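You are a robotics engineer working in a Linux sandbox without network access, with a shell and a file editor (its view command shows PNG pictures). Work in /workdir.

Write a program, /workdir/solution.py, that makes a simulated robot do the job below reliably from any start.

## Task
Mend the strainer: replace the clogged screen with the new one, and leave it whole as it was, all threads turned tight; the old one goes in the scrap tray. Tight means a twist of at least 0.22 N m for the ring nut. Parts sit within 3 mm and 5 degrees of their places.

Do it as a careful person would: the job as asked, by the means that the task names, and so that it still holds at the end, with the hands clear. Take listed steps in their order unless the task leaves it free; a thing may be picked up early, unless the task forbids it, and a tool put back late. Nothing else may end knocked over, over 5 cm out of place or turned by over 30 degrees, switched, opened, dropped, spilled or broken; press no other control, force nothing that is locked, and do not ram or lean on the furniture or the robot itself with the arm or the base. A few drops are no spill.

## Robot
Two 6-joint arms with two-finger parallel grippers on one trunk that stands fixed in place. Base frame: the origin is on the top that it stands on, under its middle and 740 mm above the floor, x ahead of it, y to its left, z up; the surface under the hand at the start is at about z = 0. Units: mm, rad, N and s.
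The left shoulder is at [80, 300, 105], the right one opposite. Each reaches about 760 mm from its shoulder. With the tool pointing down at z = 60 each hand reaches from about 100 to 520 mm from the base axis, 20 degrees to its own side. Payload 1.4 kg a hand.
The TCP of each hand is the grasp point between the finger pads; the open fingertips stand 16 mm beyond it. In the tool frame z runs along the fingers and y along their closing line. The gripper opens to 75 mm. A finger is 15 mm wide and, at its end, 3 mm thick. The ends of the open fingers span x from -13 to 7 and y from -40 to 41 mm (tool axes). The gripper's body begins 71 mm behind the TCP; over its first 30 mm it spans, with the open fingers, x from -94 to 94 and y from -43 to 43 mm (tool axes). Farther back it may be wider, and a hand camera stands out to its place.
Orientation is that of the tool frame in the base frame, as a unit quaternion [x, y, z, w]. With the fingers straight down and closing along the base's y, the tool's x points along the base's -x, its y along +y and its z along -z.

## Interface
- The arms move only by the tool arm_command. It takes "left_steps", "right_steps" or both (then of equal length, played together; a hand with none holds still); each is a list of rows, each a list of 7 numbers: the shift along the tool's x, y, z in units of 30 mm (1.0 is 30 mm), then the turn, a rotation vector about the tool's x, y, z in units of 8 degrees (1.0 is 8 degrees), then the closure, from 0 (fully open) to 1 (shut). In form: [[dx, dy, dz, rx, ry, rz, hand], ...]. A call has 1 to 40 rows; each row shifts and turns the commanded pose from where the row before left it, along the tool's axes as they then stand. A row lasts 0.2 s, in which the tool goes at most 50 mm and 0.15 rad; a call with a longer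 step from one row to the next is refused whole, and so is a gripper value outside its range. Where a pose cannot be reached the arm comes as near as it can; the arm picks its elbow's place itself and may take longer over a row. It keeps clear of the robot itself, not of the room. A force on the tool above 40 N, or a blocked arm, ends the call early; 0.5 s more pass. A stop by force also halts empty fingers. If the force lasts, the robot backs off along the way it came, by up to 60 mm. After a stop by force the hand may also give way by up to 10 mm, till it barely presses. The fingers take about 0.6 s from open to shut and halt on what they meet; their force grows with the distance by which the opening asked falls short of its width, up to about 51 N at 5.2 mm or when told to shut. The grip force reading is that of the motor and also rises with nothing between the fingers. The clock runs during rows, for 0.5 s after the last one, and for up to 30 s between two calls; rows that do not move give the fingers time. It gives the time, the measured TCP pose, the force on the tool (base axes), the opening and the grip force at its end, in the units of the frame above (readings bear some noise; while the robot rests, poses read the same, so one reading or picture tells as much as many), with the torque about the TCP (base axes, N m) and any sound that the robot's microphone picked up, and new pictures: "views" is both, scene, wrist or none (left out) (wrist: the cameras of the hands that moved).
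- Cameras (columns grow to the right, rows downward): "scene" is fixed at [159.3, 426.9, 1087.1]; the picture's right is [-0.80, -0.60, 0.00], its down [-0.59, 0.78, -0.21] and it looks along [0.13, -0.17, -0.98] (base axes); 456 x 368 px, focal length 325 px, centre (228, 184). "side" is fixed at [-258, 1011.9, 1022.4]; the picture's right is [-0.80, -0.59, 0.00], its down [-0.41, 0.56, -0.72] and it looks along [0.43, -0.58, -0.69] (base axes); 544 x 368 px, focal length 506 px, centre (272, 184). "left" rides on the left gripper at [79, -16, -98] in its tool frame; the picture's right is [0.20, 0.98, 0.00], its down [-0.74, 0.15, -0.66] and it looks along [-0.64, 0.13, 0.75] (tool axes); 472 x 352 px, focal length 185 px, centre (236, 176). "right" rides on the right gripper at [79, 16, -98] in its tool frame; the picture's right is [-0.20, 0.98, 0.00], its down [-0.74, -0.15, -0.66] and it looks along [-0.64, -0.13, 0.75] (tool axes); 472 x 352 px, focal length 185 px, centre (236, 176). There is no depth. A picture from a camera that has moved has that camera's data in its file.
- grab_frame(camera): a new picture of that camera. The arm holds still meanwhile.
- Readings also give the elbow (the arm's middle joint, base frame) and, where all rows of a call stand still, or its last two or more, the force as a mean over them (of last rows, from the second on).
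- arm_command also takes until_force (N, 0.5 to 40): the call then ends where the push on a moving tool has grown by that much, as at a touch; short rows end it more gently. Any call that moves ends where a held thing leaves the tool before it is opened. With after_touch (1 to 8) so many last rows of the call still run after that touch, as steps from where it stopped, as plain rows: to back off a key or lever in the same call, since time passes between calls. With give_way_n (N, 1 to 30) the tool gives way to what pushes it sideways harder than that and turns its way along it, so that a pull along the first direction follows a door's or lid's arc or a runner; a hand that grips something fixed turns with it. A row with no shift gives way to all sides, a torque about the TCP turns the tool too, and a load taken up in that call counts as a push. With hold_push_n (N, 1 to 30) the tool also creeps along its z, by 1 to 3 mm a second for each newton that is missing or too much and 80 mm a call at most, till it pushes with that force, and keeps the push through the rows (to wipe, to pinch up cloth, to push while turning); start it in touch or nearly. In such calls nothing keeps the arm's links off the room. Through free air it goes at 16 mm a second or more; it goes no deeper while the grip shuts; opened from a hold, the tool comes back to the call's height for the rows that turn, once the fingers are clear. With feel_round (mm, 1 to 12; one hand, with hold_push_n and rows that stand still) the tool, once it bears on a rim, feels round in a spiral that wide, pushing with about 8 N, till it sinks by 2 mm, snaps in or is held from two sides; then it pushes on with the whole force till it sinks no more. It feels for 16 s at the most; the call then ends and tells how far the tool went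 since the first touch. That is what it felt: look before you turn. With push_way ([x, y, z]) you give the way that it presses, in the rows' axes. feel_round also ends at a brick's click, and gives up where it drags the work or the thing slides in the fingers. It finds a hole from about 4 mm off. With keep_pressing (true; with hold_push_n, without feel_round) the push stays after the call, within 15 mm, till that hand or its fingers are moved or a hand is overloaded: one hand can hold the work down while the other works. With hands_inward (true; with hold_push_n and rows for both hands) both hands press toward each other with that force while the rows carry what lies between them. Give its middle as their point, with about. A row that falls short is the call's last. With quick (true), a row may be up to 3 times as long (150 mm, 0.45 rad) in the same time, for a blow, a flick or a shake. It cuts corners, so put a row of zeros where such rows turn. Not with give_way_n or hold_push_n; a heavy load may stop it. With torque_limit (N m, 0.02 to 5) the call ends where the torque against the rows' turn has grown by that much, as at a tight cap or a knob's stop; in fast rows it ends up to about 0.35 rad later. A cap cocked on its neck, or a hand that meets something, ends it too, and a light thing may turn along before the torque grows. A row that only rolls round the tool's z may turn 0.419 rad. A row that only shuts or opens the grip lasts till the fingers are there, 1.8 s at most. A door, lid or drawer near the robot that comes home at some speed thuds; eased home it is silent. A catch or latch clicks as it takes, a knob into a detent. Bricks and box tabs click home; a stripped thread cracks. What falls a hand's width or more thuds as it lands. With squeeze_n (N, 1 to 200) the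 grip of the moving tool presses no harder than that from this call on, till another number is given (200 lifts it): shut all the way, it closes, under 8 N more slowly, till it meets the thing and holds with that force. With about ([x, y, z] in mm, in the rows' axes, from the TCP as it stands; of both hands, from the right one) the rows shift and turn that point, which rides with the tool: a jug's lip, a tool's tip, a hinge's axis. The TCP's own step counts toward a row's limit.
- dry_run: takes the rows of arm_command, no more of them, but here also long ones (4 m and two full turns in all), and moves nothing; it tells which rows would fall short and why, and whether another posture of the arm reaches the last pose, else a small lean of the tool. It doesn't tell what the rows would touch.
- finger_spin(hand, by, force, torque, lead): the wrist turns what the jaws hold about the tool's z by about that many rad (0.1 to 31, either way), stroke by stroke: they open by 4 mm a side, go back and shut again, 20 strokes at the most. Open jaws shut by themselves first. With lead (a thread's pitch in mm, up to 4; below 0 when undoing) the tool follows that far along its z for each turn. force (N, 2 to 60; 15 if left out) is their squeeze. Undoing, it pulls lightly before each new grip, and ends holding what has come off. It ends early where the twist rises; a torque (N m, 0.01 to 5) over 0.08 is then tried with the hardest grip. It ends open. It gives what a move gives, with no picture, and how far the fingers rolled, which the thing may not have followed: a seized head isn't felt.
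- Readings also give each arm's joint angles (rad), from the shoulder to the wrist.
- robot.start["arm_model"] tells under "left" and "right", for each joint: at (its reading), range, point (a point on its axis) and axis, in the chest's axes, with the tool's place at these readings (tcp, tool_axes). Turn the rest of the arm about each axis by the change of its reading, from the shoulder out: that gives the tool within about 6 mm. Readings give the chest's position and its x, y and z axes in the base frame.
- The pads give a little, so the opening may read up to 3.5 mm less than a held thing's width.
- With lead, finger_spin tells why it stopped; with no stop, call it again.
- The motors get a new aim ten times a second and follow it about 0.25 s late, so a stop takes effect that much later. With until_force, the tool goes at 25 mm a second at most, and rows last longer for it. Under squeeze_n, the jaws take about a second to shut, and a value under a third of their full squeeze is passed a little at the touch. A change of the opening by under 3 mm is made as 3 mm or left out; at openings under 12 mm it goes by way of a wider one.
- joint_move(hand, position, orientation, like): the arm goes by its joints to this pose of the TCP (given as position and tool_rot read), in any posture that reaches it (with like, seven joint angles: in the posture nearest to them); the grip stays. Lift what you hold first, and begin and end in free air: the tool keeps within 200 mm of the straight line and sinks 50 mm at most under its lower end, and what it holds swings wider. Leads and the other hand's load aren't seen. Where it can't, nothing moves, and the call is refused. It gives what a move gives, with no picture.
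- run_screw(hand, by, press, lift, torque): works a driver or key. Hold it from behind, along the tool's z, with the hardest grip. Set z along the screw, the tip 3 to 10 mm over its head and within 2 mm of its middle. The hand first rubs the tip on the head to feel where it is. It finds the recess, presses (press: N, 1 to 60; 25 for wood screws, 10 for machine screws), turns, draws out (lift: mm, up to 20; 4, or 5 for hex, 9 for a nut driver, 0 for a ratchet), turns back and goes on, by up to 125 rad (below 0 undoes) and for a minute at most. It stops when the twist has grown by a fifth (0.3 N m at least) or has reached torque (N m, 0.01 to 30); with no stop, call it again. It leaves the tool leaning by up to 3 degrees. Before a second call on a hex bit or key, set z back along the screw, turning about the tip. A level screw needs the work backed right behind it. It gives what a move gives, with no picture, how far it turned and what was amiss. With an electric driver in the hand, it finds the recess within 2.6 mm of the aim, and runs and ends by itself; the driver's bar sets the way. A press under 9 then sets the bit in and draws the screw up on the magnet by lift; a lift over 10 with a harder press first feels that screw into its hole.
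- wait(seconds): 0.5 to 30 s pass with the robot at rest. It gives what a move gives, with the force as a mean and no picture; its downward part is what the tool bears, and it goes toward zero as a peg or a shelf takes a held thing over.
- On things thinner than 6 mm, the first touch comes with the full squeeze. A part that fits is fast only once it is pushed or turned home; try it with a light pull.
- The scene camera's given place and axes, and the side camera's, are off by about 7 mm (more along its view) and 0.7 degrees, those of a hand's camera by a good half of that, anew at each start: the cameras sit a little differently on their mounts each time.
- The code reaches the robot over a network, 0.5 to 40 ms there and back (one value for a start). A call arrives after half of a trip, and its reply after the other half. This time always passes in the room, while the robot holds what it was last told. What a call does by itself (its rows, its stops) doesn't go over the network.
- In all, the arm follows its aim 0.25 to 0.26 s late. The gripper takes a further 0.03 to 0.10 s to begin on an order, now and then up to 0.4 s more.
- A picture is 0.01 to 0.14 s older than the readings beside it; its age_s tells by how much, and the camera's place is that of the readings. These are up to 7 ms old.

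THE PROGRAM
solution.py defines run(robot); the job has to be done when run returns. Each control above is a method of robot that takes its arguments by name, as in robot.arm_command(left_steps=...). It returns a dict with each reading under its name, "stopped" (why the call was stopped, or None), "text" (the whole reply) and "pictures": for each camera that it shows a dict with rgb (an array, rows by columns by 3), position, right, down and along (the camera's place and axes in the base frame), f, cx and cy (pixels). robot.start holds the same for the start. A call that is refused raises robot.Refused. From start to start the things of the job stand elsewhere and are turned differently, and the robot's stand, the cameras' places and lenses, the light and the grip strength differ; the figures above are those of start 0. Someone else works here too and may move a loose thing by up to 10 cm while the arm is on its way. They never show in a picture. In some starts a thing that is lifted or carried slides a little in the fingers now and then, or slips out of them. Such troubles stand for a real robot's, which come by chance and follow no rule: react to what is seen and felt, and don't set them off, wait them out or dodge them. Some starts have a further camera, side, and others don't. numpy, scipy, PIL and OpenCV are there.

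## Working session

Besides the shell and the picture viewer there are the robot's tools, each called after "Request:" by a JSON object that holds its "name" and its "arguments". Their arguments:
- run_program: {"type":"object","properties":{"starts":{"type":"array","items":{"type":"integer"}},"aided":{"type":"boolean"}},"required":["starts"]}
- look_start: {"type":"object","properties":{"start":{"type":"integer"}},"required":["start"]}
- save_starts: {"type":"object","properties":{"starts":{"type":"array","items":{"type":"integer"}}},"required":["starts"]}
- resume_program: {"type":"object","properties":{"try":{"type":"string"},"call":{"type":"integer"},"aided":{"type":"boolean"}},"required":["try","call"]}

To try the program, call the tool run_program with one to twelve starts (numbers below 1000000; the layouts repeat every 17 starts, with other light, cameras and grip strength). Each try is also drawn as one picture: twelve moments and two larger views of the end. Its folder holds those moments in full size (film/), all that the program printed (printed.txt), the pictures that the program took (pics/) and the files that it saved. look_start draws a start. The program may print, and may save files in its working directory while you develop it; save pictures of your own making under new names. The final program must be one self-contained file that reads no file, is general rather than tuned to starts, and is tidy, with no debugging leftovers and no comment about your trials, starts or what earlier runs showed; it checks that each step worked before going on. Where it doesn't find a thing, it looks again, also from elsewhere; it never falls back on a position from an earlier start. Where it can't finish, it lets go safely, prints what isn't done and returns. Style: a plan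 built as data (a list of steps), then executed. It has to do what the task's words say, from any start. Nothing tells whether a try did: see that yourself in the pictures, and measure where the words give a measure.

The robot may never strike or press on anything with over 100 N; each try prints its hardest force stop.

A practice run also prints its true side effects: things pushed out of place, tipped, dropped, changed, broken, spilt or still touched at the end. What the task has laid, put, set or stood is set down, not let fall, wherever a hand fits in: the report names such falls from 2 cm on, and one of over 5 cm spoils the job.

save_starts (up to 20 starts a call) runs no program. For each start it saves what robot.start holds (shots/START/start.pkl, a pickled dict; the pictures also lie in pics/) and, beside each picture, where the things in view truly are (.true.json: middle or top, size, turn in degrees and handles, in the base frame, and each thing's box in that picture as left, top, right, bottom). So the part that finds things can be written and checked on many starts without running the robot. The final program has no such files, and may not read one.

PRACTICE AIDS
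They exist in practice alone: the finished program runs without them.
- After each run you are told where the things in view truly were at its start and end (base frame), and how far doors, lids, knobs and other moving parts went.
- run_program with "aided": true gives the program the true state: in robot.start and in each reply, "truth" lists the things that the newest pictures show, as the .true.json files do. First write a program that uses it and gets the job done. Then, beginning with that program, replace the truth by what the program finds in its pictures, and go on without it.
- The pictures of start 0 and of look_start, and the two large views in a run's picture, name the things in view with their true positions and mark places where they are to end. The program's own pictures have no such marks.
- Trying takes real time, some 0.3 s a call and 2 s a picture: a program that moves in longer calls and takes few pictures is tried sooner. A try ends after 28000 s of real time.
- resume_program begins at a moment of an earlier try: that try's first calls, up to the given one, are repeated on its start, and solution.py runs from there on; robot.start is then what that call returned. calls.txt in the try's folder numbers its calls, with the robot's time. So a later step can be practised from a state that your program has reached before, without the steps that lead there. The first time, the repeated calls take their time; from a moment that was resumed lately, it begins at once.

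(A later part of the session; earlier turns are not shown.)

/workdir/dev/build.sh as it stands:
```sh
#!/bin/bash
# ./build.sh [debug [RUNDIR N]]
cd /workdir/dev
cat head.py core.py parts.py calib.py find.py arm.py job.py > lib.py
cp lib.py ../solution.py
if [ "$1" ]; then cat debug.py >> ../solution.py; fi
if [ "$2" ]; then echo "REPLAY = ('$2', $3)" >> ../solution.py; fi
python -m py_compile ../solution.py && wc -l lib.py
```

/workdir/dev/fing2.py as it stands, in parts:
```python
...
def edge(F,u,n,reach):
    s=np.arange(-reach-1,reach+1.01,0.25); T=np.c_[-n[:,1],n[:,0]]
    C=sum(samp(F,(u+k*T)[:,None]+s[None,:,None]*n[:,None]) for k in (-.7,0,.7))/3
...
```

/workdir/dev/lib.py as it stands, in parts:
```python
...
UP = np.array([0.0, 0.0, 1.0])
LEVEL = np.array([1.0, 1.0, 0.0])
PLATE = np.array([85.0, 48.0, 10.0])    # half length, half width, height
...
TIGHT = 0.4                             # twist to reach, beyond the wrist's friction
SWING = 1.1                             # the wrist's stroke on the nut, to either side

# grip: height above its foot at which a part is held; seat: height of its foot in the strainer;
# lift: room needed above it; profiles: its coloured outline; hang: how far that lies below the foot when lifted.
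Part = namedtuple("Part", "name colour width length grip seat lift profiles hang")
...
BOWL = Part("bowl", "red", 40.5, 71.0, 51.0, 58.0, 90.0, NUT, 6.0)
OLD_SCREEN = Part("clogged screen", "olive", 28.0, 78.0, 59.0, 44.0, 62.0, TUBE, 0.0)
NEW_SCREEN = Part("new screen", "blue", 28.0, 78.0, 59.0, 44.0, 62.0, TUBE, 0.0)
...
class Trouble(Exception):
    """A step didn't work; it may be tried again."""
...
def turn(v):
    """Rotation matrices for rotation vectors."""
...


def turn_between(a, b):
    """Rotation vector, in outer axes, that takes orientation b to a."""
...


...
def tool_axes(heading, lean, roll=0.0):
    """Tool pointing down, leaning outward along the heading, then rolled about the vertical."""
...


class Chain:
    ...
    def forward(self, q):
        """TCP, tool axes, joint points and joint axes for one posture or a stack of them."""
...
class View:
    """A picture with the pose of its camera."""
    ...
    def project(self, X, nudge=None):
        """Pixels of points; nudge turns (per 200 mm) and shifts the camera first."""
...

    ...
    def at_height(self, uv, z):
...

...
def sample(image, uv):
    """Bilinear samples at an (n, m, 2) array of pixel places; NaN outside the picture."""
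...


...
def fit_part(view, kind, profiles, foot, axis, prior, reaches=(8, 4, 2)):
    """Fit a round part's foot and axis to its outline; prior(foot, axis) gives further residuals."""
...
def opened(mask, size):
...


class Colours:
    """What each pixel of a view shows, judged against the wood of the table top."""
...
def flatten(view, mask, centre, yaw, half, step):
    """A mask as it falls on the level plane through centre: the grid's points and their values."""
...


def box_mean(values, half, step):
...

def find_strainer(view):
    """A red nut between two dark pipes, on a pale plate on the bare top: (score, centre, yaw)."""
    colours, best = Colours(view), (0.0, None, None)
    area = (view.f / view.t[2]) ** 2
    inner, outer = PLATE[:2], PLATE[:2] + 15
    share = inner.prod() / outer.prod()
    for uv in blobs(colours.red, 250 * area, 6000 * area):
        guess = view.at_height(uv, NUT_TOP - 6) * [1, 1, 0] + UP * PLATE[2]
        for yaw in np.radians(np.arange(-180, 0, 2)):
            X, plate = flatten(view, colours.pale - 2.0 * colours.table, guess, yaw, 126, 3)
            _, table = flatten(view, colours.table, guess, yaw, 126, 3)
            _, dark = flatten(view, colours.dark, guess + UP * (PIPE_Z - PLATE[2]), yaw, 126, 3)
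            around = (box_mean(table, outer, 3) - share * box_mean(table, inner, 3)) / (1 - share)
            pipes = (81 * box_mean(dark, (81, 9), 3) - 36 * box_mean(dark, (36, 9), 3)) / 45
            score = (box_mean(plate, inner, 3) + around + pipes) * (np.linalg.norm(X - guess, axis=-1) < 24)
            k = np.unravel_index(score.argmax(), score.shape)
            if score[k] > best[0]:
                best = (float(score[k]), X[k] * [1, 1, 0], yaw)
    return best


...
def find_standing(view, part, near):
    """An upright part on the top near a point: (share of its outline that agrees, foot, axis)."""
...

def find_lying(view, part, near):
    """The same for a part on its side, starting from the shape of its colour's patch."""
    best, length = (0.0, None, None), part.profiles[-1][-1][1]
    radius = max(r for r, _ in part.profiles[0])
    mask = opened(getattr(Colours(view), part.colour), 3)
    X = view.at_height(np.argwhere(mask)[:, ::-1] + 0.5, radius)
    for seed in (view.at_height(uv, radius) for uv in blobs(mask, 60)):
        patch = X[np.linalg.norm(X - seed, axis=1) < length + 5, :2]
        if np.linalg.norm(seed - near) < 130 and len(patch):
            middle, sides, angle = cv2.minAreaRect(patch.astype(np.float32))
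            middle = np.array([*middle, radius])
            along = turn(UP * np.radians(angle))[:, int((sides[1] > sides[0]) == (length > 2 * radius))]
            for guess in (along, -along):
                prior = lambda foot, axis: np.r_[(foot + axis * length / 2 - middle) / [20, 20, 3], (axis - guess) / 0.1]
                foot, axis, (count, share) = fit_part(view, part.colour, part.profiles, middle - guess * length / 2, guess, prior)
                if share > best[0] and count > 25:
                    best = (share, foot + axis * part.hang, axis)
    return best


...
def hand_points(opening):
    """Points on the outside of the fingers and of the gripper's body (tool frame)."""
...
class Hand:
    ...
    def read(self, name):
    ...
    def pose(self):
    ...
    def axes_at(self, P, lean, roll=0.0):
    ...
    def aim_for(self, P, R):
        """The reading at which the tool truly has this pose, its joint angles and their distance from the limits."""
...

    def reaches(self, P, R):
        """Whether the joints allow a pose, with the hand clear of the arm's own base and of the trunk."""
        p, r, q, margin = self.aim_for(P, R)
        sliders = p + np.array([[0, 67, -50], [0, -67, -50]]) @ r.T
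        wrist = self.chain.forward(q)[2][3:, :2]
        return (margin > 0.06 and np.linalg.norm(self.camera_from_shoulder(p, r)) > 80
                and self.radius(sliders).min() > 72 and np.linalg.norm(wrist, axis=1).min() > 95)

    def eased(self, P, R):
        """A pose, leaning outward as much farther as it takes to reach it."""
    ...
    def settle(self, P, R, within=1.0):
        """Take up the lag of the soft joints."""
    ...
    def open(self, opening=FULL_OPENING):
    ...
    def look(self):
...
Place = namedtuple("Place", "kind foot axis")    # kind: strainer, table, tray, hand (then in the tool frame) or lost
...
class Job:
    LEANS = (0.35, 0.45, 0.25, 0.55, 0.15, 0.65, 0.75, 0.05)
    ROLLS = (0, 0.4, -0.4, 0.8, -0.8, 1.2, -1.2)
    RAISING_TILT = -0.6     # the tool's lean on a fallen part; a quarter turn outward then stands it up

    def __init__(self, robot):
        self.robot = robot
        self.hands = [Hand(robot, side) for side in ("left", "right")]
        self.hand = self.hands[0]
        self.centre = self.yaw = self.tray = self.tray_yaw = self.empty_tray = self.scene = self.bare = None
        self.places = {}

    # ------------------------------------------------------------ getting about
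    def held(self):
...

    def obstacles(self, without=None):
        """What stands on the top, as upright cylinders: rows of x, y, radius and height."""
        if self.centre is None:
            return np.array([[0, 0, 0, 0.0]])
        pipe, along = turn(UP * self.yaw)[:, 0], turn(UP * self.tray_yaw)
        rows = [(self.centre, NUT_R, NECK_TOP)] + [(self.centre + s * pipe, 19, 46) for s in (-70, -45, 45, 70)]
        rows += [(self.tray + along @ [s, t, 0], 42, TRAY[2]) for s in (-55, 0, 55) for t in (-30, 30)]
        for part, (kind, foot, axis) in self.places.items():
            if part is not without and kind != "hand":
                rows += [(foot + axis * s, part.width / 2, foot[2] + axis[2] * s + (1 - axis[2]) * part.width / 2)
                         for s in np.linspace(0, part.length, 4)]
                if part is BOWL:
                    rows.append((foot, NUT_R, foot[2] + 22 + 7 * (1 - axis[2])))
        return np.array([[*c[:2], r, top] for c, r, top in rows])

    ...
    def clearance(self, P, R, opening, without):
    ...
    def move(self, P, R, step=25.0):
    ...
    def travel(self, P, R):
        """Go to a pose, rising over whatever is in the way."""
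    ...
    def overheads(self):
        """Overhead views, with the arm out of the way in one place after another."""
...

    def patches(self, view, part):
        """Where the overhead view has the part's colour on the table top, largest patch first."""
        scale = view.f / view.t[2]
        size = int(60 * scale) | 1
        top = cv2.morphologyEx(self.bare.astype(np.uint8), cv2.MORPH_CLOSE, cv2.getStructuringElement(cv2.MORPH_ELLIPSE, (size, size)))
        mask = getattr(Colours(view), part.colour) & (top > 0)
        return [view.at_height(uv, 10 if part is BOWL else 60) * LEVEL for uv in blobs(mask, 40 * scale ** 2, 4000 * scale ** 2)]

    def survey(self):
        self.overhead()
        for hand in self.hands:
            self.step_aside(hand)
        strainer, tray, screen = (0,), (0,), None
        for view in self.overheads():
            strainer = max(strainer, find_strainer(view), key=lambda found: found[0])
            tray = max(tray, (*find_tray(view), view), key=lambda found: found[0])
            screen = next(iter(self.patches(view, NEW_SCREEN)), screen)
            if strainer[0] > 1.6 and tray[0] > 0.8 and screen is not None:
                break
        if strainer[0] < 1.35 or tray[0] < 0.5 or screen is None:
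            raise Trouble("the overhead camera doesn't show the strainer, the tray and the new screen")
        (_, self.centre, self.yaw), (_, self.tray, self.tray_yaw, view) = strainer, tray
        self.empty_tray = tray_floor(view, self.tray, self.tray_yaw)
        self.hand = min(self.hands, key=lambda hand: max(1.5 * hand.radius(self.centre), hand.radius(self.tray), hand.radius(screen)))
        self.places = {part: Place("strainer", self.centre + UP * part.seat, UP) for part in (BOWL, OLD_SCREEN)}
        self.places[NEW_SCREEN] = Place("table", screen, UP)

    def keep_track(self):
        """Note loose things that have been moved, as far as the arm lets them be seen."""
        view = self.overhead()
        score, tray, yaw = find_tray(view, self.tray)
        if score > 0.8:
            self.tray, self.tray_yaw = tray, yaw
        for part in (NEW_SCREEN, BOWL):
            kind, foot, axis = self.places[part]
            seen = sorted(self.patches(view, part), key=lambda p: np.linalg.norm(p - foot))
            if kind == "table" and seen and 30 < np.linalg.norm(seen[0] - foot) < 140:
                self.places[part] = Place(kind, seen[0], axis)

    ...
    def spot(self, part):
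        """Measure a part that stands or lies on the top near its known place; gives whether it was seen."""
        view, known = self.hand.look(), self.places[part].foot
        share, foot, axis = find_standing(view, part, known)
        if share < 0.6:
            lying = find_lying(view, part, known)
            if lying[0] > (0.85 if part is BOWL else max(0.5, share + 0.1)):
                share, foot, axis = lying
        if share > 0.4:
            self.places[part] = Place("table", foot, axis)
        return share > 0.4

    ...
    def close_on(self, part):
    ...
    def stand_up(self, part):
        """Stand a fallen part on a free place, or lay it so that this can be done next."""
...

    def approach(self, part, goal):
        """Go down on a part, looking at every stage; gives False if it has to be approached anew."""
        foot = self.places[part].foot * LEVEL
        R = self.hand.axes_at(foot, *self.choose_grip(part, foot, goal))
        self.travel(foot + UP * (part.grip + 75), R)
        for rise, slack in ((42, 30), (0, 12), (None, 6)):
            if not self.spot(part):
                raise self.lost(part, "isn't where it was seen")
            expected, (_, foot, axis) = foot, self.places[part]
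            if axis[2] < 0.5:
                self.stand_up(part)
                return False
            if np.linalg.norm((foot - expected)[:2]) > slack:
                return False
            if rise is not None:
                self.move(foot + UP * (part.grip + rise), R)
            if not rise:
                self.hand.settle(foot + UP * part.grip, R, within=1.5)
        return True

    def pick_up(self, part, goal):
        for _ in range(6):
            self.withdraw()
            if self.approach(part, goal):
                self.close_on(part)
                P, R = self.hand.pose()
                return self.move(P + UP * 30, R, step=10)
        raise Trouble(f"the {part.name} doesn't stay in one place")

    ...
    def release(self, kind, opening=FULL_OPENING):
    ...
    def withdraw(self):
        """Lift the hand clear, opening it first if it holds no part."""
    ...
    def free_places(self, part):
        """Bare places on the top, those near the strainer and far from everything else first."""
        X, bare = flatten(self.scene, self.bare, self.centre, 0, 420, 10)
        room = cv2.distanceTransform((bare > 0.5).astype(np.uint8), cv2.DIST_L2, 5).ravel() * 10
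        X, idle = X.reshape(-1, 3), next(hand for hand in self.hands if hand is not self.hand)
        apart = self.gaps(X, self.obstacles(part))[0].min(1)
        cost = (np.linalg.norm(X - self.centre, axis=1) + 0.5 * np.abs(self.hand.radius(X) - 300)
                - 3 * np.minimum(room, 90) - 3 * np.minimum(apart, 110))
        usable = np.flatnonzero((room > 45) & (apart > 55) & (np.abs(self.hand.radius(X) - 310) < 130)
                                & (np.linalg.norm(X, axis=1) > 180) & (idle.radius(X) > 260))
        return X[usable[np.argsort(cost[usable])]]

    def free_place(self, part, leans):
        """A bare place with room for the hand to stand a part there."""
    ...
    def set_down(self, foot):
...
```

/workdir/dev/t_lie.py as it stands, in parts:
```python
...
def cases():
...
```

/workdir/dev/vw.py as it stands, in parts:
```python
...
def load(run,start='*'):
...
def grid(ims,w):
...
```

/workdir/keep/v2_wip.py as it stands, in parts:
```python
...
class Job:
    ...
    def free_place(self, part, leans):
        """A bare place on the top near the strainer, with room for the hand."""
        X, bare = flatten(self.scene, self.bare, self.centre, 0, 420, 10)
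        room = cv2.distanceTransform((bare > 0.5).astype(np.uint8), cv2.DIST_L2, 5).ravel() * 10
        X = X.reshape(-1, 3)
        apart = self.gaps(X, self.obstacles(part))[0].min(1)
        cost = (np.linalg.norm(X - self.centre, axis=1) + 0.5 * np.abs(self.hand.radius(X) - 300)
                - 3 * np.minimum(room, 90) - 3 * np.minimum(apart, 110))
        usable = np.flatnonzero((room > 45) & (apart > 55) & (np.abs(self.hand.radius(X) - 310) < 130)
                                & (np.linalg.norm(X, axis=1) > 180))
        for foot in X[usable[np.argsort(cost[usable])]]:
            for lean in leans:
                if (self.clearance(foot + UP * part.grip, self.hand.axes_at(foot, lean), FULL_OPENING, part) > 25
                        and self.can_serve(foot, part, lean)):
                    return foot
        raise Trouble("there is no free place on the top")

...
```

View /workdir/view/a.png

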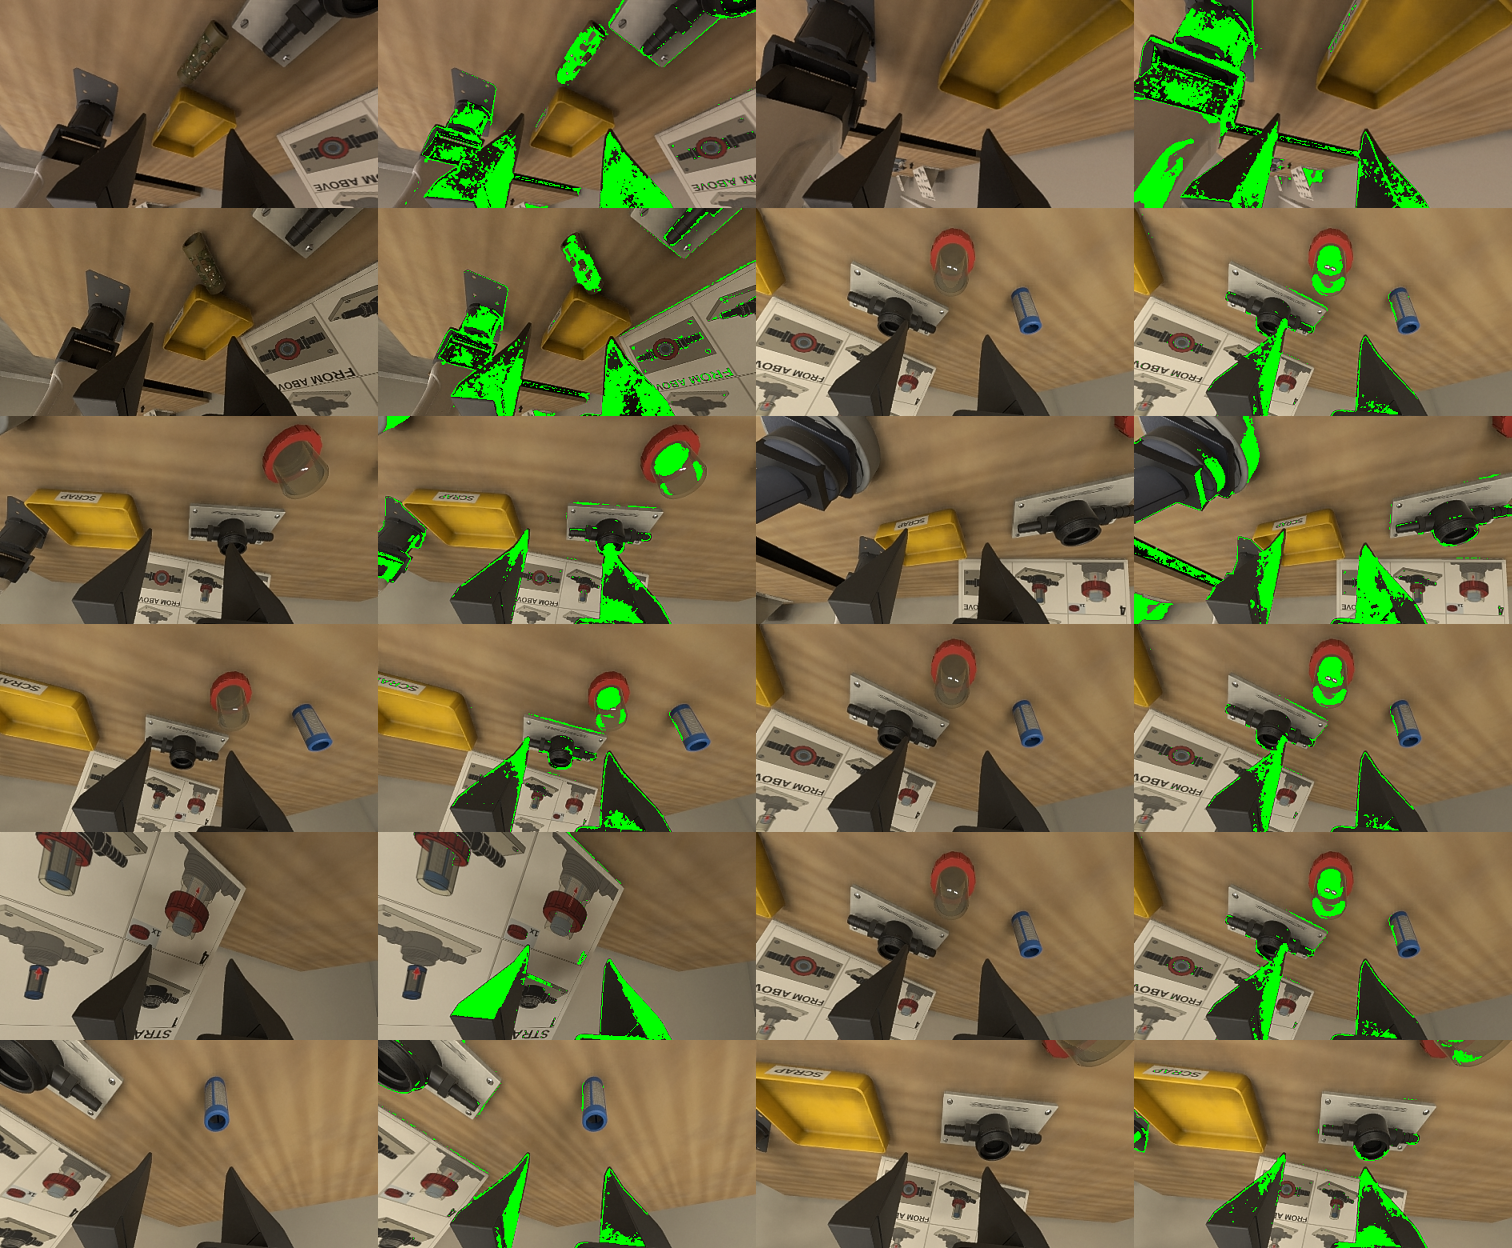

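```bash
cd /workdir/dev; cat > t_lie2.py <<'EOF'
from t_lie import *
from scipy.optimize import minimize
def closed(mask, size):
    return cv2.morphologyEx(mask.astype(np.uint8), cv2.MORPH_CLOSE, cv2.getStructuringElement(cv2.MORPH_ELLIPSE, (size, size))) > 0
def find_shape(view, part, near, standing=False):
    mask = getattr(Colours(view), part.colour)
    mask = opened(closed(opened(mask, 2), 7), 3) if part.colour=='blue' else opened(closed(opened(mask, 3), 9), 5)
    radius = part.width / 2
    a = np.arange(12) * np.pi / 6
    rims = np.array([[end * part.length / 2, radius * np.cos(b), radius * np.sin(b)] for end in (-1, 1) for b in a])
    if standing: rims=rims[:,::-1]+UP*(39-radius)
    best = (0.0, None, None)
    for contour in cv2.findContours(mask.astype(np.uint8), cv2.RETR_EXTERNAL, cv2.CHAIN_APPROX_SIMPLE)[0]:
        patch = cv2.convexHull(contour).astype(np.float32) + 0.5
        middle, sides, angle = cv2.minAreaRect(view.at_height(patch[:, 0], 39 if standing else radius)[:, :2].astype(np.float32))
        if np.linalg.norm(middle - near[:2]) > 130 or not 40 < max(sides) < 140: continue
        def miss(x):
            outline = cv2.convexHull(view.project([*x[:2], radius] + rims @ turn(UP * x[2] / 40).T).astype(np.float32))
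            common = cv2.intersectConvexConvex(patch, outline)[0]
            return -common / (cv2.contourArea(patch) + cv2.contourArea(outline) - common)
        x = np.array([*middle, 40 * np.radians(angle + 90 * (sides[1] > sides[0]))])
        fit = minimize(miss, x, method="Nelder-Mead", options={"initial_simplex": x + 5 * np.eye(4, 3), "xatol": 0.3, "fatol": 0.01})
        if -fit.fun > best[0]:
            axis = turn(UP * fit.x[2] / 40)[:, 0]
            best = (-fit.fun, np.array([*fit.x[:2], radius]), axis)
    return best
for tag,name,v,known,o,off in cases():
    if name=='bowl' or o is None: continue
    part=NEW_SCREEN if name=='new screen' else OLD_SCREEN
    c=np.array(o['centre'])+off
    sh,m,ax=find_shape(v,part,known); sh2,m2,_=find_shape(v,part,known,True); e=find_lying(v,part,known); st=find_standing(v,part,known)
    ang=lambda ax:round((np.degrees(np.arctan2(ax[1],ax[0]))-o['yaw'])%180-90)
    print(tag,name[:3],'z%d t%d'%(c[2],o['tilt']),'| lie %.2f'%sh,(m-c)[:2].round() if sh else '',ang(ax) if sh else '','| stand %.2f'%sh2,'| edge %.2f'%e[0],((e[1]+39*e[2]-c).round(),ang(e[2])) if e[0] else '','st %.2f'%st[0])
EOF
python t_lie2.py | sed 's/array//; s/  */ /g'
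```

```text
0/118 new z39 t0 | lie 0.54 [44. 58.] 64 | stand 0.45 | edge 0.30 (([ 17., 22., -24.]), 67) st 0.77
0/120 new z39 t0 | lie 0.55 [56. 72.] 66 | stand 0.40 | edge 0.00 st 0.77
0/122 new z39 t0 | lie 0.62 [ 74. 101.] 86 | stand 0.40 | edge 0.25 (([ 23., 14., -23.]), 44) st 0.84
0/135 new z14 t90 | lie 0.00 | stand 0.00 | edge 0.86 (([-1., 0., 1.]), 0) st 0.00
0/138 new z14 t90 | lie 0.00 | stand 0.00 | edge 0.85 (([-0., 1., 0.]), 0) st 0.00
0/140 new z14 t90 | lie 0.00 | stand 0.00 | edge 0.90 (([-1., 1., 2.]), 0) st 0.00
0/155 new z14 t90 | lie 0.00 | stand 0.00 | edge 0.89 (([1., 0., 2.]), 0) st 0.00
0/161 new z14 t90 | lie 0.00 | stand 0.00 | edge 0.89 (([-0., 1., 2.]), 0) st 0.00
0/163 new z14 t90 | lie 0.00 | stand 0.00 | edge 0.86 (([-0., 0., 3.]), 0) st 0.00
0/169 new z14 t90 | lie 0.00 | stand 0.00 | edge 0.88 (([0., 1., 2.]), 0) st 0.00
0/171 new z14 t90 | lie 0.00 | stand 0.00 | edge 0.86 (([-2., 1., 3.]), 0) st 0.00
0/180 new z14 t90 | lie 0.00 | stand 0.00 | edge 0.89 (([-0., 1., 2.]), -1) st 0.00
0/182 new z14 t90 | lie 0.00 | stand 0.00 | edge 0.85 (([0., 0., 3.]), 0) st 0.00
0/204 new z39 t180 | lie 0.53 [ 3. 74.] -38 | stand 0.43 | edge 0.27 (([ 3., 27., -25.]), -37) st 0.74
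0/206 new z39 t180 | lie 0.54 [ 4. 87.] -36 | stand 0.40 | edge 0.26 (([ -1., 26., -23.]), -32) st 0.80
0/208 new z39 t180 | lie 0.59 [ -4. 126.] 2 | stand 0.30 | edge 0.00 st 0.85
1/117 new z39 t0 | lie 0.53 [-12. 70.] 48 | stand 0.42 | edge 0.41 (([ -7., 25., -26.]), 50) st 0.87
1/119 new z39 t0 | lie 0.54 [-17. 86.] 61 | stand 0.39 | edge 0.38 (([ -8., 25., -23.]), 53) st 0.88
1/123 new z39 t0 | lie 0.00 | stand 0.35 | edge 0.00 st 0.88
1/137 new z14 t90 | lie 0.00 | stand 0.00 | edge 0.86 (([-3., -1., 1.]), 1) st 0.00
1/140 new z14 t90 | lie 0.00 | stand 0.00 | edge 0.90 (([-3., 0., -2.]), 0) st 0.00
1/142 new z14 t90 | lie 0.00 | stand 0.00 | edge 0.92 (([-2., -2., -0.]), 0) st 0.00
1/158 new z14 t90 | lie 0.00 | stand 0.00 | edge 0.88 (([-3., 1., 0.]), 1) st 0.00
1/160 new z14 t90 | lie 0.00 | stand 0.00 | edge 0.92 (([-2., -2., 0.]), 0) st 0.00
1/182 new z39 t0 | lie 0.53 [43. 60.] -7 | stand 0.42 | edge 0.25 (([ 20., 17., -25.]), 5) st 0.84
1/184 new z39 t0 | lie 0.55 [55. 67.] -19 | stand 0.40 | edge 0.00 st 0.86
1/188 new z39 t0 | lie 0.61 [ 66. 103.] 12 | stand 0.41 | edge 0.31 (([ 11., 22., -25.]), 1) st 0.89
2/105 clo z14 t90 | lie 0.85 [-1. -8.] 3 | stand 0.50 | edge 0.00 st 0.00
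2/143 clo z14 t90 | lie 0.00 | stand 0.00 | edge 0.00 st 0.00
4/111 clo z14 t90 | lie 0.78 [ 4. -2.] 1 | stand 0.57 | edge 0.41 (([-1., -1., -1.]), -11) st 0.00
6/113 new z39 t0 | lie 0.57 [38. 44.] 84 | stand 0.51 | edge 0.33 (([ 14., 20., -26.]), 85) st 0.82
6/115 new z39 t0 | lie 0.65 [37. 43.] 85 | stand 0.59 | edge 0.26 (([ 11., 22., -24.]), -89) st 0.85
6/121 new z39 t0 | lie 0.00 | stand 0.00 | edge 0.00 st 0.87
6/133 new z21 t79 | lie 0.00 | stand 0.00 | edge 0.89 (([-3., 3., -2.]), 37) st 0.00
6/136 new z21 t79 | lie 0.00 | stand 0.00 | edge 0.89 (([-4., 3., -1.]), 37) st 0.00
6/138 new z21 t79 | lie 0.52 [-8. 4.] 35 | stand 0.50 | edge 0.88 (([-5., 2., 1.]), 36) st 0.00
6/155 new z14 t90 | lie 0.00 | stand 0.00 | edge 0.93 (([-9., 4., 2.]), 2) st 0.00
6/161 new z14 t90 | lie 0.00 | stand 0.00 | edge 0.92 (([-10., 6., 2.]), 3) st 0.00
6/167 new z14 t90 | lie 0.00 | stand 0.00 | edge 0.94 (([-10., 6., 2.]), 3) st 0.00
6/173 new z14 t90 | lie 0.00 | stand 0.00 | edge 0.92 (([-10., 6., 2.]), 3) st 0.00
6/175 new z14 t90 | lie 0.00 | stand 0.00 | edge 0.88 (([-11., 3., 3.]), 2) st 0.00
7/117 new z39 t0 | lie 0.54 [54. 53.] -67 | stand 0.44 | edge 0.32 (([ 20., 19., -24.]), -67) st 0.77
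7/119 new z39 t0 | lie 0.56 [64. 63.] -70 | stand 0.42 | edge 0.00 st 0.83
7/123 new z39 t0 | lie 0.00 | stand 0.54 | edge 0.26 (([ 13., 26., -23.]), -52) st 0.86
8/108 clo z14 t90 | lie 0.62 [312. 97.] 37 | stand 0.75 | edge 0.29 (([309., 102., 2.]), 42) st 0.31
8/112 clo z14 t90 | lie 0.00 | stand 0.00 | edge 0.00 st 0.00
8/114 clo z14 t90 | lie 0.44 [ 48. -85.] -33 | stand 0.33 | edge 0.00 st 0.00
8/116 clo z14 t90 | lie 0.00 | stand 0.00 | edge 0.00 st 0.00
8/120 clo z14 t90 | lie 0.62 [313. 99.] 40 | stand 0.75 | edge 0.28 (([308., 102., 2.]), 43) st 0.00
8/122 clo z14 t90 | lie 0.00 | stand 0.00 | edge 0.00 st 0.00
8/134 clo z14 t90 | lie 0.62 [312. 97.] 37 | stand 0.75 | edge 0.30 (([308., 102., 2.]), 44) st 0.00
8/136 clo z14 t90 | lie 0.00 | stand 0.00 | edge 0.00 st 0.00
8/140 clo z14 t90 | lie 0.00 | stand 0.00 | edge 0.00 st 0.00
8/142 clo z14 t90 | lie 0.50 [307. 101.] -60 | stand 0.48 | edge 0.00 st 0.00
8/144 clo z14 t90 | lie 0.00 | stand 0.00 | edge 0.25 (([317., 105., 1.]), 55) st 0.00
8/148 clo z14 t90 | lie 0.62 [312. 96.] 35 | stand 0.75 | edge 0.00 st 0.00
9/119 new z39 t0 | lie 0.53 [ 72. -28.] -51 | stand 0.43 | edge 0.35 (([ 28., -12., -25.]), -48) st 0.84
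9/121 new z39 t0 | lie 0.54 [ 89. -32.] -40 | stand 0.39 | edge 0.32 (([ 27., -10., -27.]), -43) st 0.85
9/125 new z39 t0 | lie 0.00 | stand 0.35 | edge 0.30 (([127., -58., -25.]), -37) st 0.84
9/139 new z39 t0 | lie 0.50 [ 29. -67.] 83 | stand 0.00 | edge 0.00 st 0.75
9/142 new z39 t0 | lie 0.53 [ 72. -28.] -49 | stand 0.43 | edge 0.40 (([ 28., -12., -24.]), -47) st 0.85
9/144 new z39 t0 | lie 0.53 [ 87. -32.] -38 | stand 0.39 | edge 0.34 (([ 28., -11., -23.]), -43) st 0.84
9/147 new z39 t0 | lie 0.00 | stand 0.36 | edge 0.28 (([127., -61., -25.]), -38) st 0.85
10/194 new z39 t0 | lie 0.52 [ 51. -53.] 46 | stand 0.42 | edge 0.36 (([ 17., -18., -24.]), 43) st 0.81
10/196 new z39 t0 | lie 0.54 [ 62. -61.] 49 | stand 0.39 | edge 0.00 st 0.82
10/199 new z39 t0 | lie 0.00 | stand 0.34 | edge 0.31 (([ 96., -88., -25.]), 33) st 0.86
11/117 new z39 t0 | lie 0.49 [ 50. -45.] -65 | stand 0.00 | edge 0.00 st 0.61
11/119 new z39 t0 | lie 0.52 [ 57. -46.] -59 | stand 0.46 | edge 0.00 st 0.63
11/122 new z39 t0 | lie 0.54 [ 76. -49.] -31 | stand 0.39 | edge 0.00 st 0.73
11/135 new z39 t0 | lie 0.51 [ 57. -41.] -56 | stand 0.45 | edge 0.00 st 0.67
11/138 new z39 t0 | lie 0.53 [ 61. -44.] -59 | stand 0.44 | edge 0.00 st 0.69
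11/140 new z39 t0 | lie 0.55 [ 70. -50.] -57 | stand 0.42 | edge 0.00 st 0.70
11/143 new z39 t0 | lie 0.59 [ 98. -89.] 85 | stand 0.34 | edge 0.00 st 0.74
18_0/0 new z14 t90 | lie 0.00 | stand 0.00 | edge 0.89 (([ 1., -1., 2.]), 0) st 0.00
18_0/1 new z14 t90 | lie 0.00 | stand 0.00 | edge 0.87 (([0., 1., 2.]), 0) st 0.00
18_0/4 clo z14 t90 | lie 0.00 | stand 0.34 | edge 0.56 (([ 2., -1., 3.]), 0) st 0.00
18_0/5 clo z14 t90 | lie 0.76 [ 13. -11.] -1 | stand 0.49 | edge 0.60 (([ 3., -1., 3.]), 0) st 0.00
18_10/0 new z14 t90 | lie 0.00 | stand 0.00 | edge 0.89 (([3., 3., 1.]), -3) st 0.00
18_10/1 new z14 t90 | lie 0.00 | stand 0.00 | edge 0.92 (([ 3., 4., -1.]), -1) st 0.00
18_2/0 new z39 t0 | lie 0.49 [ 54. -20.] -78 | stand 0.00 | edge 0.25 (([ 8., -9., -26.]), -78) st 0.73
18_2/1 new z39 t0 | lie 0.53 [59. 29.] -36 | stand 0.48 | edge 0.32 (([ 23., 13., -27.]), -39) st 0.86
18_2/4 clo z39 t180 | lie 0.00 | stand 0.00 | edge 0.29 (([ 67., 29., -23.]), -3) st 0.58
18_2/5 clo z39 t180 | lie 0.49 [ 75. -12.] -70 | stand 0.00 | edge 0.27 (([ 33., -2., -25.]), -60) st 0.48
18_3/0 new z14 t90 | lie 0.00 | stand 0.00 | edge 0.92 (([-1., -2., 0.]), 0) st 0.00
18_3/1 new z14 t90 | lie 0.00 | stand 0.00 | edge 0.92 (([ 1., -0., -0.]), -1) st 0.00
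18_3/4 clo z14 t90 | lie 0.81 [ 7. -4.] 4 | stand 0.31 | edge 0.34 (([ 1., 18., 3.]), -3) st 0.00
18_3/5 clo z14 t90 | lie 0.58 [31. 16.] 12 | stand 0.42 | edge 0.00 st 0.00
18_7/0 new z14 t90 | lie 0.00 | stand 0.00 | edge 0.92 (([ 0., -1., 2.]), 0) st 0.00
18_7/1 new z14 t90 | lie 0.00 | stand 0.00 | edge 0.91 (([1., 0., 3.]), 0) st 0.00
18_7/4 clo z14 t90 | lie 0.79 [ 3. -6.] 1 | stand 0.48 | edge 0.26 (([18., 29., 1.]), -52) st 0.00
18_7/5 clo z14 t90 | lie 0.68 [3. 9.] -2 | stand 0.71 | edge 0.00 st 0.00
18_8/0 new z49 t0 | lie 0.50 [ 64. -11.] 9 | stand 0.51 | edge 0.27 (([ 21., -15., -36.]), 1) st 0.53
18_8/1 new z49 t0 | lie 0.52 [69. 38.] 29 | stand 0.49 | edge 0.34 (([ 26., 15., -32.]), 37) st 0.54
18_8/4 clo z18 t90 | lie 0.51 [ -2. -20.] 2 | stand 0.32 | edge 0.58 (([ 4., -5., 3.]), 2) st 0.00
18_8/5 clo z18 t90 | lie 0.57 [18. 1.] 1 | stand 0.38 | edge 0.60 (([ 5., -5., 4.]), 0) st 0.00
18_9/0 new z39 t0 | lie 0.49 [ 52. -40.] -57 | stand 0.00 | edge 0.00 st 0.76
18_9/1 new z39 t0 | lie 0.55 [70. 3.] -24 | stand 0.48 | edge 0.31 (([ 26., 1., -26.]), -23) st 0.78
18_9/4 clo z32 t57 | lie 0.77 [10. -4.] 32 | stand 0.37 | edge 0.64 (([ 11., -6., -21.]), 33) st 0.30
18_9/5 clo z32 t57 | lie 0.84 [12. 5.] 29 | stand 0.33 | edge 0.30 (([ 17., 5., -16.]), 24) st 0.00
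```

```bash
cd /workdir/dev; cat > t_lie3.py <<'EOF'
from t_lie import *
def find_box(view, part, near):
    mask = opened(getattr(Colours(view), part.colour), 2)
    inner = np.array([part.length, part.width]) / 2 + 2
    outer = inner + 14
    share = inner.prod() / outer.prod()
    best = (0.0, None, None)
    for yaw in np.radians(np.arange(0, 180, 5)):
        X, values = flatten(view, mask, near * LEVEL + UP * part.width / 2, yaw, 130, 2)
        inside = box_mean(values, inner, 2)
        score = inside - 1.5*(box_mean(values, outer, 2) - share * inside) / (1 - share)
        score[np.linalg.norm((X-near)[...,:2],axis=-1)>75]=0
        k = np.unravel_index(score.argmax(), score.shape)
        if score[k] > best[0]:
            best = (float(score[k]), X[k], turn(UP * yaw)[:, 0])
    return best
seen=set()
for tag,name,v,known,o,off in cases():
    if name=='bowl' or o is None: continue
    part=NEW_SCREEN if name=='new screen' else OLD_SCREEN
    c=np.array(o['centre'])+off
    key=(tag.split('/')[0],o['tilt'],tuple(np.round(c/10)))
    if part is NEW_SCREEN and key in seen: continue
    seen.add(key)
    sh,m,ax=find_box(v,part,known)
    ang=lambda ax:round((np.degrees(np.arctan2(ax[1],ax[0]))-o['yaw'])%180-90)
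    e=''
    if sh:
        prior = lambda foot, axis: np.r_[(foot + axis * 39 - m) / [10, 10, 3], (axis - ax) / 0.1]
        f,a,(n,s)=fit_part(v,part.colour,part.profiles,m-ax*39,ax,prior); e='%.2f %s %d'%(s,(f+39*a-c).round(),ang(a))
    print(tag,name[:3],'z%d t%d'%(c[2],o['tilt']),'| box %.2f'%sh,(m-c)[:2].round() if sh else '',ang(ax) if sh else '','| edge',e,'st %.2f'%find_standing(v,part,known)[0])
EOF
python t_lie3.py | sed 's/array//; s/  */ /g'
```

```text
0/118 new z39 t0 | box 0.47 [28. 39.] 62 | edge 0.11 [ 27. 39. -25.] 60 st 0.77
0/135 new z14 t90 | box 0.18 [2. 7.] -4 | edge 0.84 [-1. 0. 2.] 0 st 0.00
0/155 new z14 t90 | box 0.27 [1. 5.] -3 | edge 0.88 [1. 0. 2.] 0 st 0.00
0/204 new z39 t180 | box 0.45 [ 1. 46.] -41 | edge 0.09 [ 4. 58. -24.] -41 st 0.74
1/117 new z39 t0 | box 0.45 [-10. 43.] 46 | edge 0.17 [ -8. 43. -24.] 47 st 0.87
1/137 new z14 t90 | box 0.12 [-2. 9.] -19 | edge 0.61 [-4. 2. -0.] -7 st 0.00
1/158 new z14 t90 | box 0.24 [-1. 3.] 1 | edge 0.88 [-3. 1. 0.] 1 st 0.00
1/182 new z39 t0 | box 0.50 [23. 35.] -10 | edge 0.23 [ 15. 30. -26.] -16 st 0.84
2/105 clo z14 t90 | box 0.58 [ 2. -7.] 10 | edge 0.34 [-0. -2. 0.] 3 st 0.00
2/143 clo z14 t90 | box 0.00 [ -38. -134.] -85 | edge 0.35 [ -40. -130. -0.] -86 st 0.00
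4/111 clo z14 t90 | box 0.55 [ 2. -1.] -5 | edge 0.42 [-1. -0. 0.] -12 st 0.00
6/113 new z39 t0 | box 0.47 [26. 34.] 81 | edge 0.11 [ 22. 35. -25.] 77 st 0.82
6/133 new z21 t79 | box 0.32 [-0. 9.] 45 | edge 0.89 [-3. 3. -2.] 37 st 0.00
6/155 new z14 t90 | box 0.27 [-9. 8.] 2 | edge 0.93 [-9. 4. 2.] 2 st 0.00
7/117 new z39 t0 | box 0.50 [35. 34.] -63 | edge 0.13 [ 35. 31. -25.] -62 st 0.77
8/108 clo z14 t90 | box 0.46 [304. 101.] 37 | edge 0.28 [309. 101. 2.] 41 st 0.31
8/112 clo z14 t90 | box 0.05 [274. -36.] -73 | edge 0.05 [275. -35. 0.] -72 st 0.00
8/114 clo z14 t90 | box 0.14 [ 73. -66.] 82 | edge 0.08 [ 73. -60. -0.] 83 st 0.00
8/116 clo z14 t90 | box 0.42 [302. 102.] 17 | edge 0.29 [310. 96. 2.] 17 st 0.00
8/120 clo z14 t90 | box 0.45 [299. 103.] 37 | edge 0.25 [308. 99. 1.] 37 st 0.00
8/122 clo z14 t90 | box 0.00 [ 530. -119.] -63 | edge 0.06 [ 536. -116. -1.] -62 st 0.00
8/134 clo z14 t90 | box 0.45 [303. 103.] 42 | edge 0.30 [308. 101. 2.] 42 st 0.00
8/136 clo z14 t90 | box 0.02 [360. 183.] 62 | edge 0.00 [360. 183. 0.] 62 st 0.00
8/140 clo z14 t90 | box 0.00 | edge st 0.00
8/142 clo z14 t90 | box 0.16 [315. 88.] -28 | edge 0.07 [317. 92. 0.] -27 st 0.00
8/144 clo z14 t90 | box 0.10 [265. 86.] -88 | edge 0.15 [268. 94. 0.] -89 st 0.00
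8/148 clo z14 t90 | box 0.45 [299. 103.] 32 | edge 0.26 [309. 99. 0.] 36 st 0.00
9/119 new z39 t0 | box 0.46 [ 66. -26.] -51 | edge 0.17 [ 70. -27. -24.] -53 st 0.84
10/194 new z39 t0 | box 0.42 [ 45. -47.] 47 | edge 0.23 [ 47. -50. -24.] 50 st 0.81
11/117 new z39 t0 | box 0.34 [ 48. -38.] -55 | edge 0.23 [ 48. -40. -24.] -54 st 0.61
11/135 new z39 t0 | box 0.35 [ 51. -36.] -52 | edge 0.22 [ 53. -38. -24.] -51 st 0.67
18_0/0 new z14 t90 | box 0.17 [4. 3.] 2 | edge 0.89 [ 1. -1. 2.] 0 st 0.00
18_0/4 clo z14 t90 | box 0.42 [ 8. -4.] 0 | edge 0.57 [ 2. -1. 3.] 0 st 0.00
18_0/5 clo z14 t90 | box 0.48 [ 8. -4.] 0 | edge 0.59 [ 3. -1. 3.] 0 st 0.00
18_10/0 new z14 t90 | box 0.22 [5. 3.] -6 | edge 0.89 [3. 3. 0.] -3 st 0.00
18_2/0 new z39 t0 | box 0.37 [ 22. -10.] -76 | edge 0.11 [ 21. -12. -25.] -72 st 0.73
18_2/4 clo z39 t180 | box 0.24 [ 15. -22.] 67 | edge 0.35 [ 11. -24. -26.] 68 st 0.58
18_2/5 clo z39 t180 | box 0.30 [31. 0.] -33 | edge 0.26 [ 30. 2. -25.] -41 st 0.48
18_3/0 new z14 t90 | box 0.18 [ 2. -4.] 5 | edge 0.92 [-1. -2. 0.] 0 st 0.00
18_3/4 clo z14 t90 | box 0.45 [12. -4.] 5 | edge 0.20 [11. -0. 1.] 5 st 0.00
18_3/5 clo z14 t90 | box 0.43 [12. 1.] 5 | edge 0.25 [ 8. 2. -1.] -3 st 0.00
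18_7/0 new z14 t90 | box 0.17 [ 4. -1.] 6 | edge 0.92 [ 0. -1. 2.] 0 st 0.00
18_7/4 clo z14 t90 | box 0.57 [ 6. -6.] 2 | edge 0.45 [ 4. -1. 1.] 1 st 0.00
18_7/5 clo z14 t90 | box 0.42 [ 6. -1.] -3 | edge 0.42 [ 3. -1. 3.] 1 st 0.00
18_8/0 new z49 t0 | box 0.39 [ 27. -12.] -2 | edge 0.28 [ 22. -15. -36.] 0 st 0.53
18_8/4 clo z18 t90 | box 0.45 [ 7. -13.] -1 | edge 0.58 [ 4. -5. 3.] 2 st 0.00
18_8/5 clo z18 t90 | box 0.42 [12. -5.] 4 | edge 0.56 [ 6. -5. 2.] 3 st 0.00
18_9/0 new z39 t0 | box 0.35 [ 45. -37.] -60 | edge 0.20 [ 47. -39. -24.] -61 st 0.76
18_9/4 clo z32 t57 | box 0.47 [11. -4.] 28 | edge 0.60 [ 11. -5. -21.] 34 st 0.30
18_9/5 clo z32 t57 | box 0.36 [20. 8.] 23 | edge 0.27 [ 18. 9. -17.] 24 st 0.00
```

```bash
cd /workdir/dev; python - <<'EOF'
s=open('find.py').read()
a=s.index("def find_lying(")
s=s[:a]+'''def find_lying(view, part, near):
    """The same for a screen on its side, starting from a box of its size laid over its colour."""
    mask = opened(getattr(Colours(view), part.colour), 2)
    half, best = np.array([part.length, part.width]) / 2 + 2, (0.0, near, UP)
    for yaw in np.radians(np.arange(0, 180, 5)):
        X, values = flatten(view, mask, near * LEVEL + UP * part.width / 2, yaw, 130, 2)
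        score = (box_mean(values, half, 2) - 1.5 * border_mean(values, half, 14, 2)) * (np.linalg.norm(X - near, axis=-1) < 80)
        k = np.unravel_index(score.argmax(), score.shape)
        if score[k] > best[0]:
            best = (score[k], X[k], turn(UP * yaw)[:, 0])
    score, middle, along = best
    prior = lambda foot, axis: np.r_[(foot + axis * part.length / 2 - middle) / [10, 10, 3], (axis - along) / 0.1]
    foot, axis, (_, share) = fit_part(view, part.colour, part.profiles, middle - along * part.length / 2, along, prior)
    return share + score / 2 if score > 0.08 else 0.0, foot, axis
'''
s=s.replace('''def find_strainer(view):''','''def border_mean(values, half, width, step):
    """Mean over a border of this width round a box."""
    share = half.prod() / (half + width).prod()
    return (box_mean(values, half + width, step) - share * box_mean(values, half, step)) / (1 - share)


def find_strainer(view):''')
s=s.replace('''    inner, outer = PLATE[:2], PLATE[:2] + 15
    share = inner.prod() / outer.prod()
''','')
s=s.replace('''            around = (box_mean(table, outer, 3) - share * box_mean(table, inner, 3)) / (1 - share)
''','''            around = border_mean(table, PLATE[:2], 15, 3)
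''')
s=s.replace("score = (box_mean(plate, inner, 3) + around + pipes)","score = (box_mean(plate, PLATE[:2], 3) + around + pipes)")
open('find.py','w').write(s)

s=open('job.py').read()
s=s.replace('''    def patches(self, view, part):
        """Where the overhead view has the part's colour on the table top, largest patch first."""
        scale = view.f / view.t[2]
        size = int(60 * scale) | 1
        top = cv2.morphologyEx(self.bare.astype(np.uint8), cv2.MORPH_CLOSE, cv2.getStructuringElement(cv2.MORPH_ELLIPSE, (size, size)))
        mask = getattr(Colours(view), part.colour) & (top > 0)
''','''    def top(self, size):
        """The table top in the overhead view, with the things on it that are narrower than this."""
        disc = cv2.getStructuringElement(cv2.MORPH_ELLIPSE, (int(size * self.scene.f / self.scene.t[2]) | 1,) * 2)
        return cv2.morphologyEx(self.bare.astype(np.uint8), cv2.MORPH_CLOSE, disc)

    def room(self, X):
        """How far points keep from the idle arm, from large things on the top and from its edge."""
        distance = cv2.distanceTransform(self.top(170), cv2.DIST_L2, 5) * self.scene.t[2] / self.scene.f
        return np.minimum(np.nan_to_num(sample(distance, self.scene.project(X * LEVEL)[None]))[0], self.idle().radius(X) - 130).min()

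    def patches(self, view, part):
        """Where the overhead view has the part's colour on the table top, largest patch first."""
        scale = view.f / view.t[2]
        mask = getattr(Colours(view), part.colour) & (self.top(60) > 0)
''')
s=s.replace('''    def obstacles(self, without=None):''','''    def idle(self):
        return next(hand for hand in self.hands if hand is not self.hand)

    def obstacles(self, without=None):''')
s=s.replace('''        X, idle = X.reshape(-1, 3), next(hand for hand in self.hands if hand is not self.hand)
''','''        X = X.reshape(-1, 3)
''').replace("(idle.radius(X) > 260)","(self.idle().radius(X) > 260)")
s=s.replace('''        if share < 0.6:
            lying = find_lying(view, part, known)
            if lying[0] > (0.85 if part is BOWL else max(0.5, share + 0.1)):
                share, foot, axis = lying
''','''        if share < 0.6 and part is not BOWL:
            lying = find_lying(view, part, known)
            if lying[0] > share + 0.1:
                share, foot, axis = lying
''')
s=s.replace('''        """Measure a part that stands or lies on the top near its known place; gives whether it was seen."""
        view, known = self.hand.look(), self.places[part].foot
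''','''        """Measure a part on the top near its known place; gives whether it was seen."""
        _, foot, axis = self.places[part]
        view, known = self.hand.look(), foot + axis * LEVEL * part.length / 2
''')
a=s.index("        for view in self.overheads():\n            for foot in sorted(self.patches(view, part)"); b=s.index("    def approach(self, part, goal):")
s=s[:a]+'''        taken = np.array([place.foot * LEVEL for other, place in self.places.items() if other is not part] + [self.centre])
        for view in self.overheads():
            feet = [foot for foot in self.patches(view, part)
                    if np.linalg.norm(taken - foot, axis=1).min() > 45 and self.room(foot[None]) > 50]
            for foot in sorted(feet, key=lambda foot: np.linalg.norm(foot - last.foot))[:3]:
                above = self.hand.eased(foot + UP * 150, self.hand.axes_at(foot, 0.3))
                if self.hand.reaches(*above):
                    self.places[part] = Place("lost", foot, UP)
                    self.travel(*above)
                    if self.spot(part):
                        return self.places[part]
        self.places[part] = last
        raise Trouble(f"the {part.name} isn't found where it can be taken")

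    def has_room(self, P, R, part, spare=0):
        """Whether the hand can take or lay down a lying screen in this pose."""
        hand, opening = self.hand, part.width + LYING_PLAY
        return (self.clearance(P, R, opening, part) > spare and all(hand.reaches(P + UP * z, R) for z in (0, 50))
                and self.room(np.vstack([P + hand_points(opening) @ R.T, hand.wrist(hand.aim_for(P, R)[2])])) > 20 + spare)

    def lying_grip(self, part):
        """Pose in which to take a fallen screen, either end of which may become its foot, and the tool's tilt."""
        place = self.places[part]
        ends = [place, Place(place.kind, place.foot + place.axis * part.length, -place.axis)]
        ends.sort(key=lambda end: end.axis @ self.hand.pose()[1][:, 0])
        tilts, along = ((0.3, 0), part.length / 2) if part is OLD_SCREEN else ((RAISING_TILT, 0, 0.3, 0.6), part.grip)
        for tilt in tilts:
            for end in ends:
                P, R = end.foot + end.axis * along, tool_axes(np.arctan2(*end.axis[1::-1]), tilt)
                P[2] = np.clip(P[2], 19, 24)
                if self.has_room(P, R, part):
                    self.places[part] = end
                    return P, R, tilt
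        raise Trouble(f"the {part.name} lies where it can't be gripped")

    def lay_crosswise(self, part, height, tilt, side):
        """Lay the held screen down again, so that it can be taken with the tilt that stands it up."""
        hand = self.hand
        for point in self.free_places(part) + UP * height:
            for roll in (side * np.pi / 2, -side * np.pi / 2):
                if all(self.has_room(point, hand.axes_at(point, lean, roll), part, 15) for lean in (RAISING_TILT, tilt)):
                    self.travel(point + UP * 14, hand.axes_at(point, tilt, roll))
                    hand.settle(point, hand.axes_at(point, tilt, roll), within=2)
                    return self.release("table")
        raise Trouble(f"there is no place to turn the {part.name} round")

    def take_fallen(self, part):
        """Grip a fallen screen. The clogged one is carried on as it lies; the new one is stood up, in one or two goes."""
        hand = self.hand
        P, R, tilt = self.lying_grip(part)
        self.travel(P + UP * 50, R)
        if self.spot(part):
            P, R, tilt = self.lying_grip(part)
            self.travel(P + UP * 50, R)
        hand.open(part.width + LYING_PLAY)
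        self.move(P + UP * 8, R, step=12)
        hand.settle(P, R, within=2)
        self.close_on(part)
        self.move(P + UP * 45, R, step=10)
        if part is OLD_SCREEN:
            self.places[part] = Place("hand", -P[2] * R[2], R[2])
        elif tilt == RAISING_TILT:
            self.set_down(self.free_place(part, [tilt + np.pi / 2]))
        else:
            self.lay_crosswise(part, P[2], tilt, np.copysign(1, turn_between(R, hand.axes_at(P, tilt))[2]))

'''+s[b:]
s=s.replace('''            if axis[2] < 0.5:
                self.stand_up(part)
                return False
            if np.linalg.norm((foot - expected)[:2]) > slack:
''','''            if axis[2] < 0.5 or np.linalg.norm((foot - expected)[:2]) > slack:
''')
s=s.replace('''        for _ in range(6):
            self.withdraw()
            if self.approach(part, goal):
                self.close_on(part)
                P, R = self.hand.pose()
                return self.move(P + UP * 30, R, step=10)
''','''        for _ in range(8):
            self.withdraw()
            if self.places[part].axis[2] < 0.5:
                self.take_fallen(part)
            elif self.approach(part, goal):
                self.close_on(part)
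                P, R = self.hand.pose()
                self.move(P + UP * 30, R, step=10)
            if self.held() is part:
                return
''')
s=s.replace("    RAISING_TILT = -0.6     # the tool's lean on a fallen part; a quarter turn outward then stands it up\n","")
s=s.replace('''            if kind == "table" and seen and 30 <''','''            if kind == "table" and axis[2] > 0.5 and seen and 30 <''')
open('job.py','w').write(s)

s=open('head.py').read()
s=s.replace('''to either side
''','''to either side
RAISING_TILT = -0.6                     # the tool's lean on a fallen screen; a quarter turn outward then stands it up
LYING_PLAY = 26.0                       # how much wider than a fallen screen the fingers open
''')
open('head.py','w').write(s)
s=open('arm.py').read()
s=s.replace('''    def reaches(self, P, R):''','''    def wrist(self, q):
        return self.chain.forward(q)[2][3:]

    def reaches(self, P, R):''')
s=s.replace('''        wrist = self.chain.forward(q)[2][3:, :2]
''','').replace("np.linalg.norm(wrist, axis=1).min() > 95","np.linalg.norm(self.wrist(q)[:, :2], axis=1).min() > 95")
open('arm.py','w').write(s)
EOF
./build.sh; cat > t_top.py <<'EOF'
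import pickle,vw,cv2,numpy as np
from lib import *
ims=[]
for spots,tops in pickle.load(open('spots21.pkl','rb')):
    pic,bare,c,t=tops[0]; j=Job.__new__(Job); j.scene=View(pic); j.bare=bare
    im=pic['rgb'].copy(); top=j.top(170); im[top==0]//=2
    cv2.drawContours(im,cv2.findContours(top,cv2.RETR_LIST,cv2.CHAIN_APPROX_NONE)[0],-1,(0,255,0),1); ims.append(vw.big(im,.8))
cv2.imwrite('/workdir/view/a.png',vw.grid(ims,4))
EOF
python t_top.py
```

```text
1443 lib.py
```

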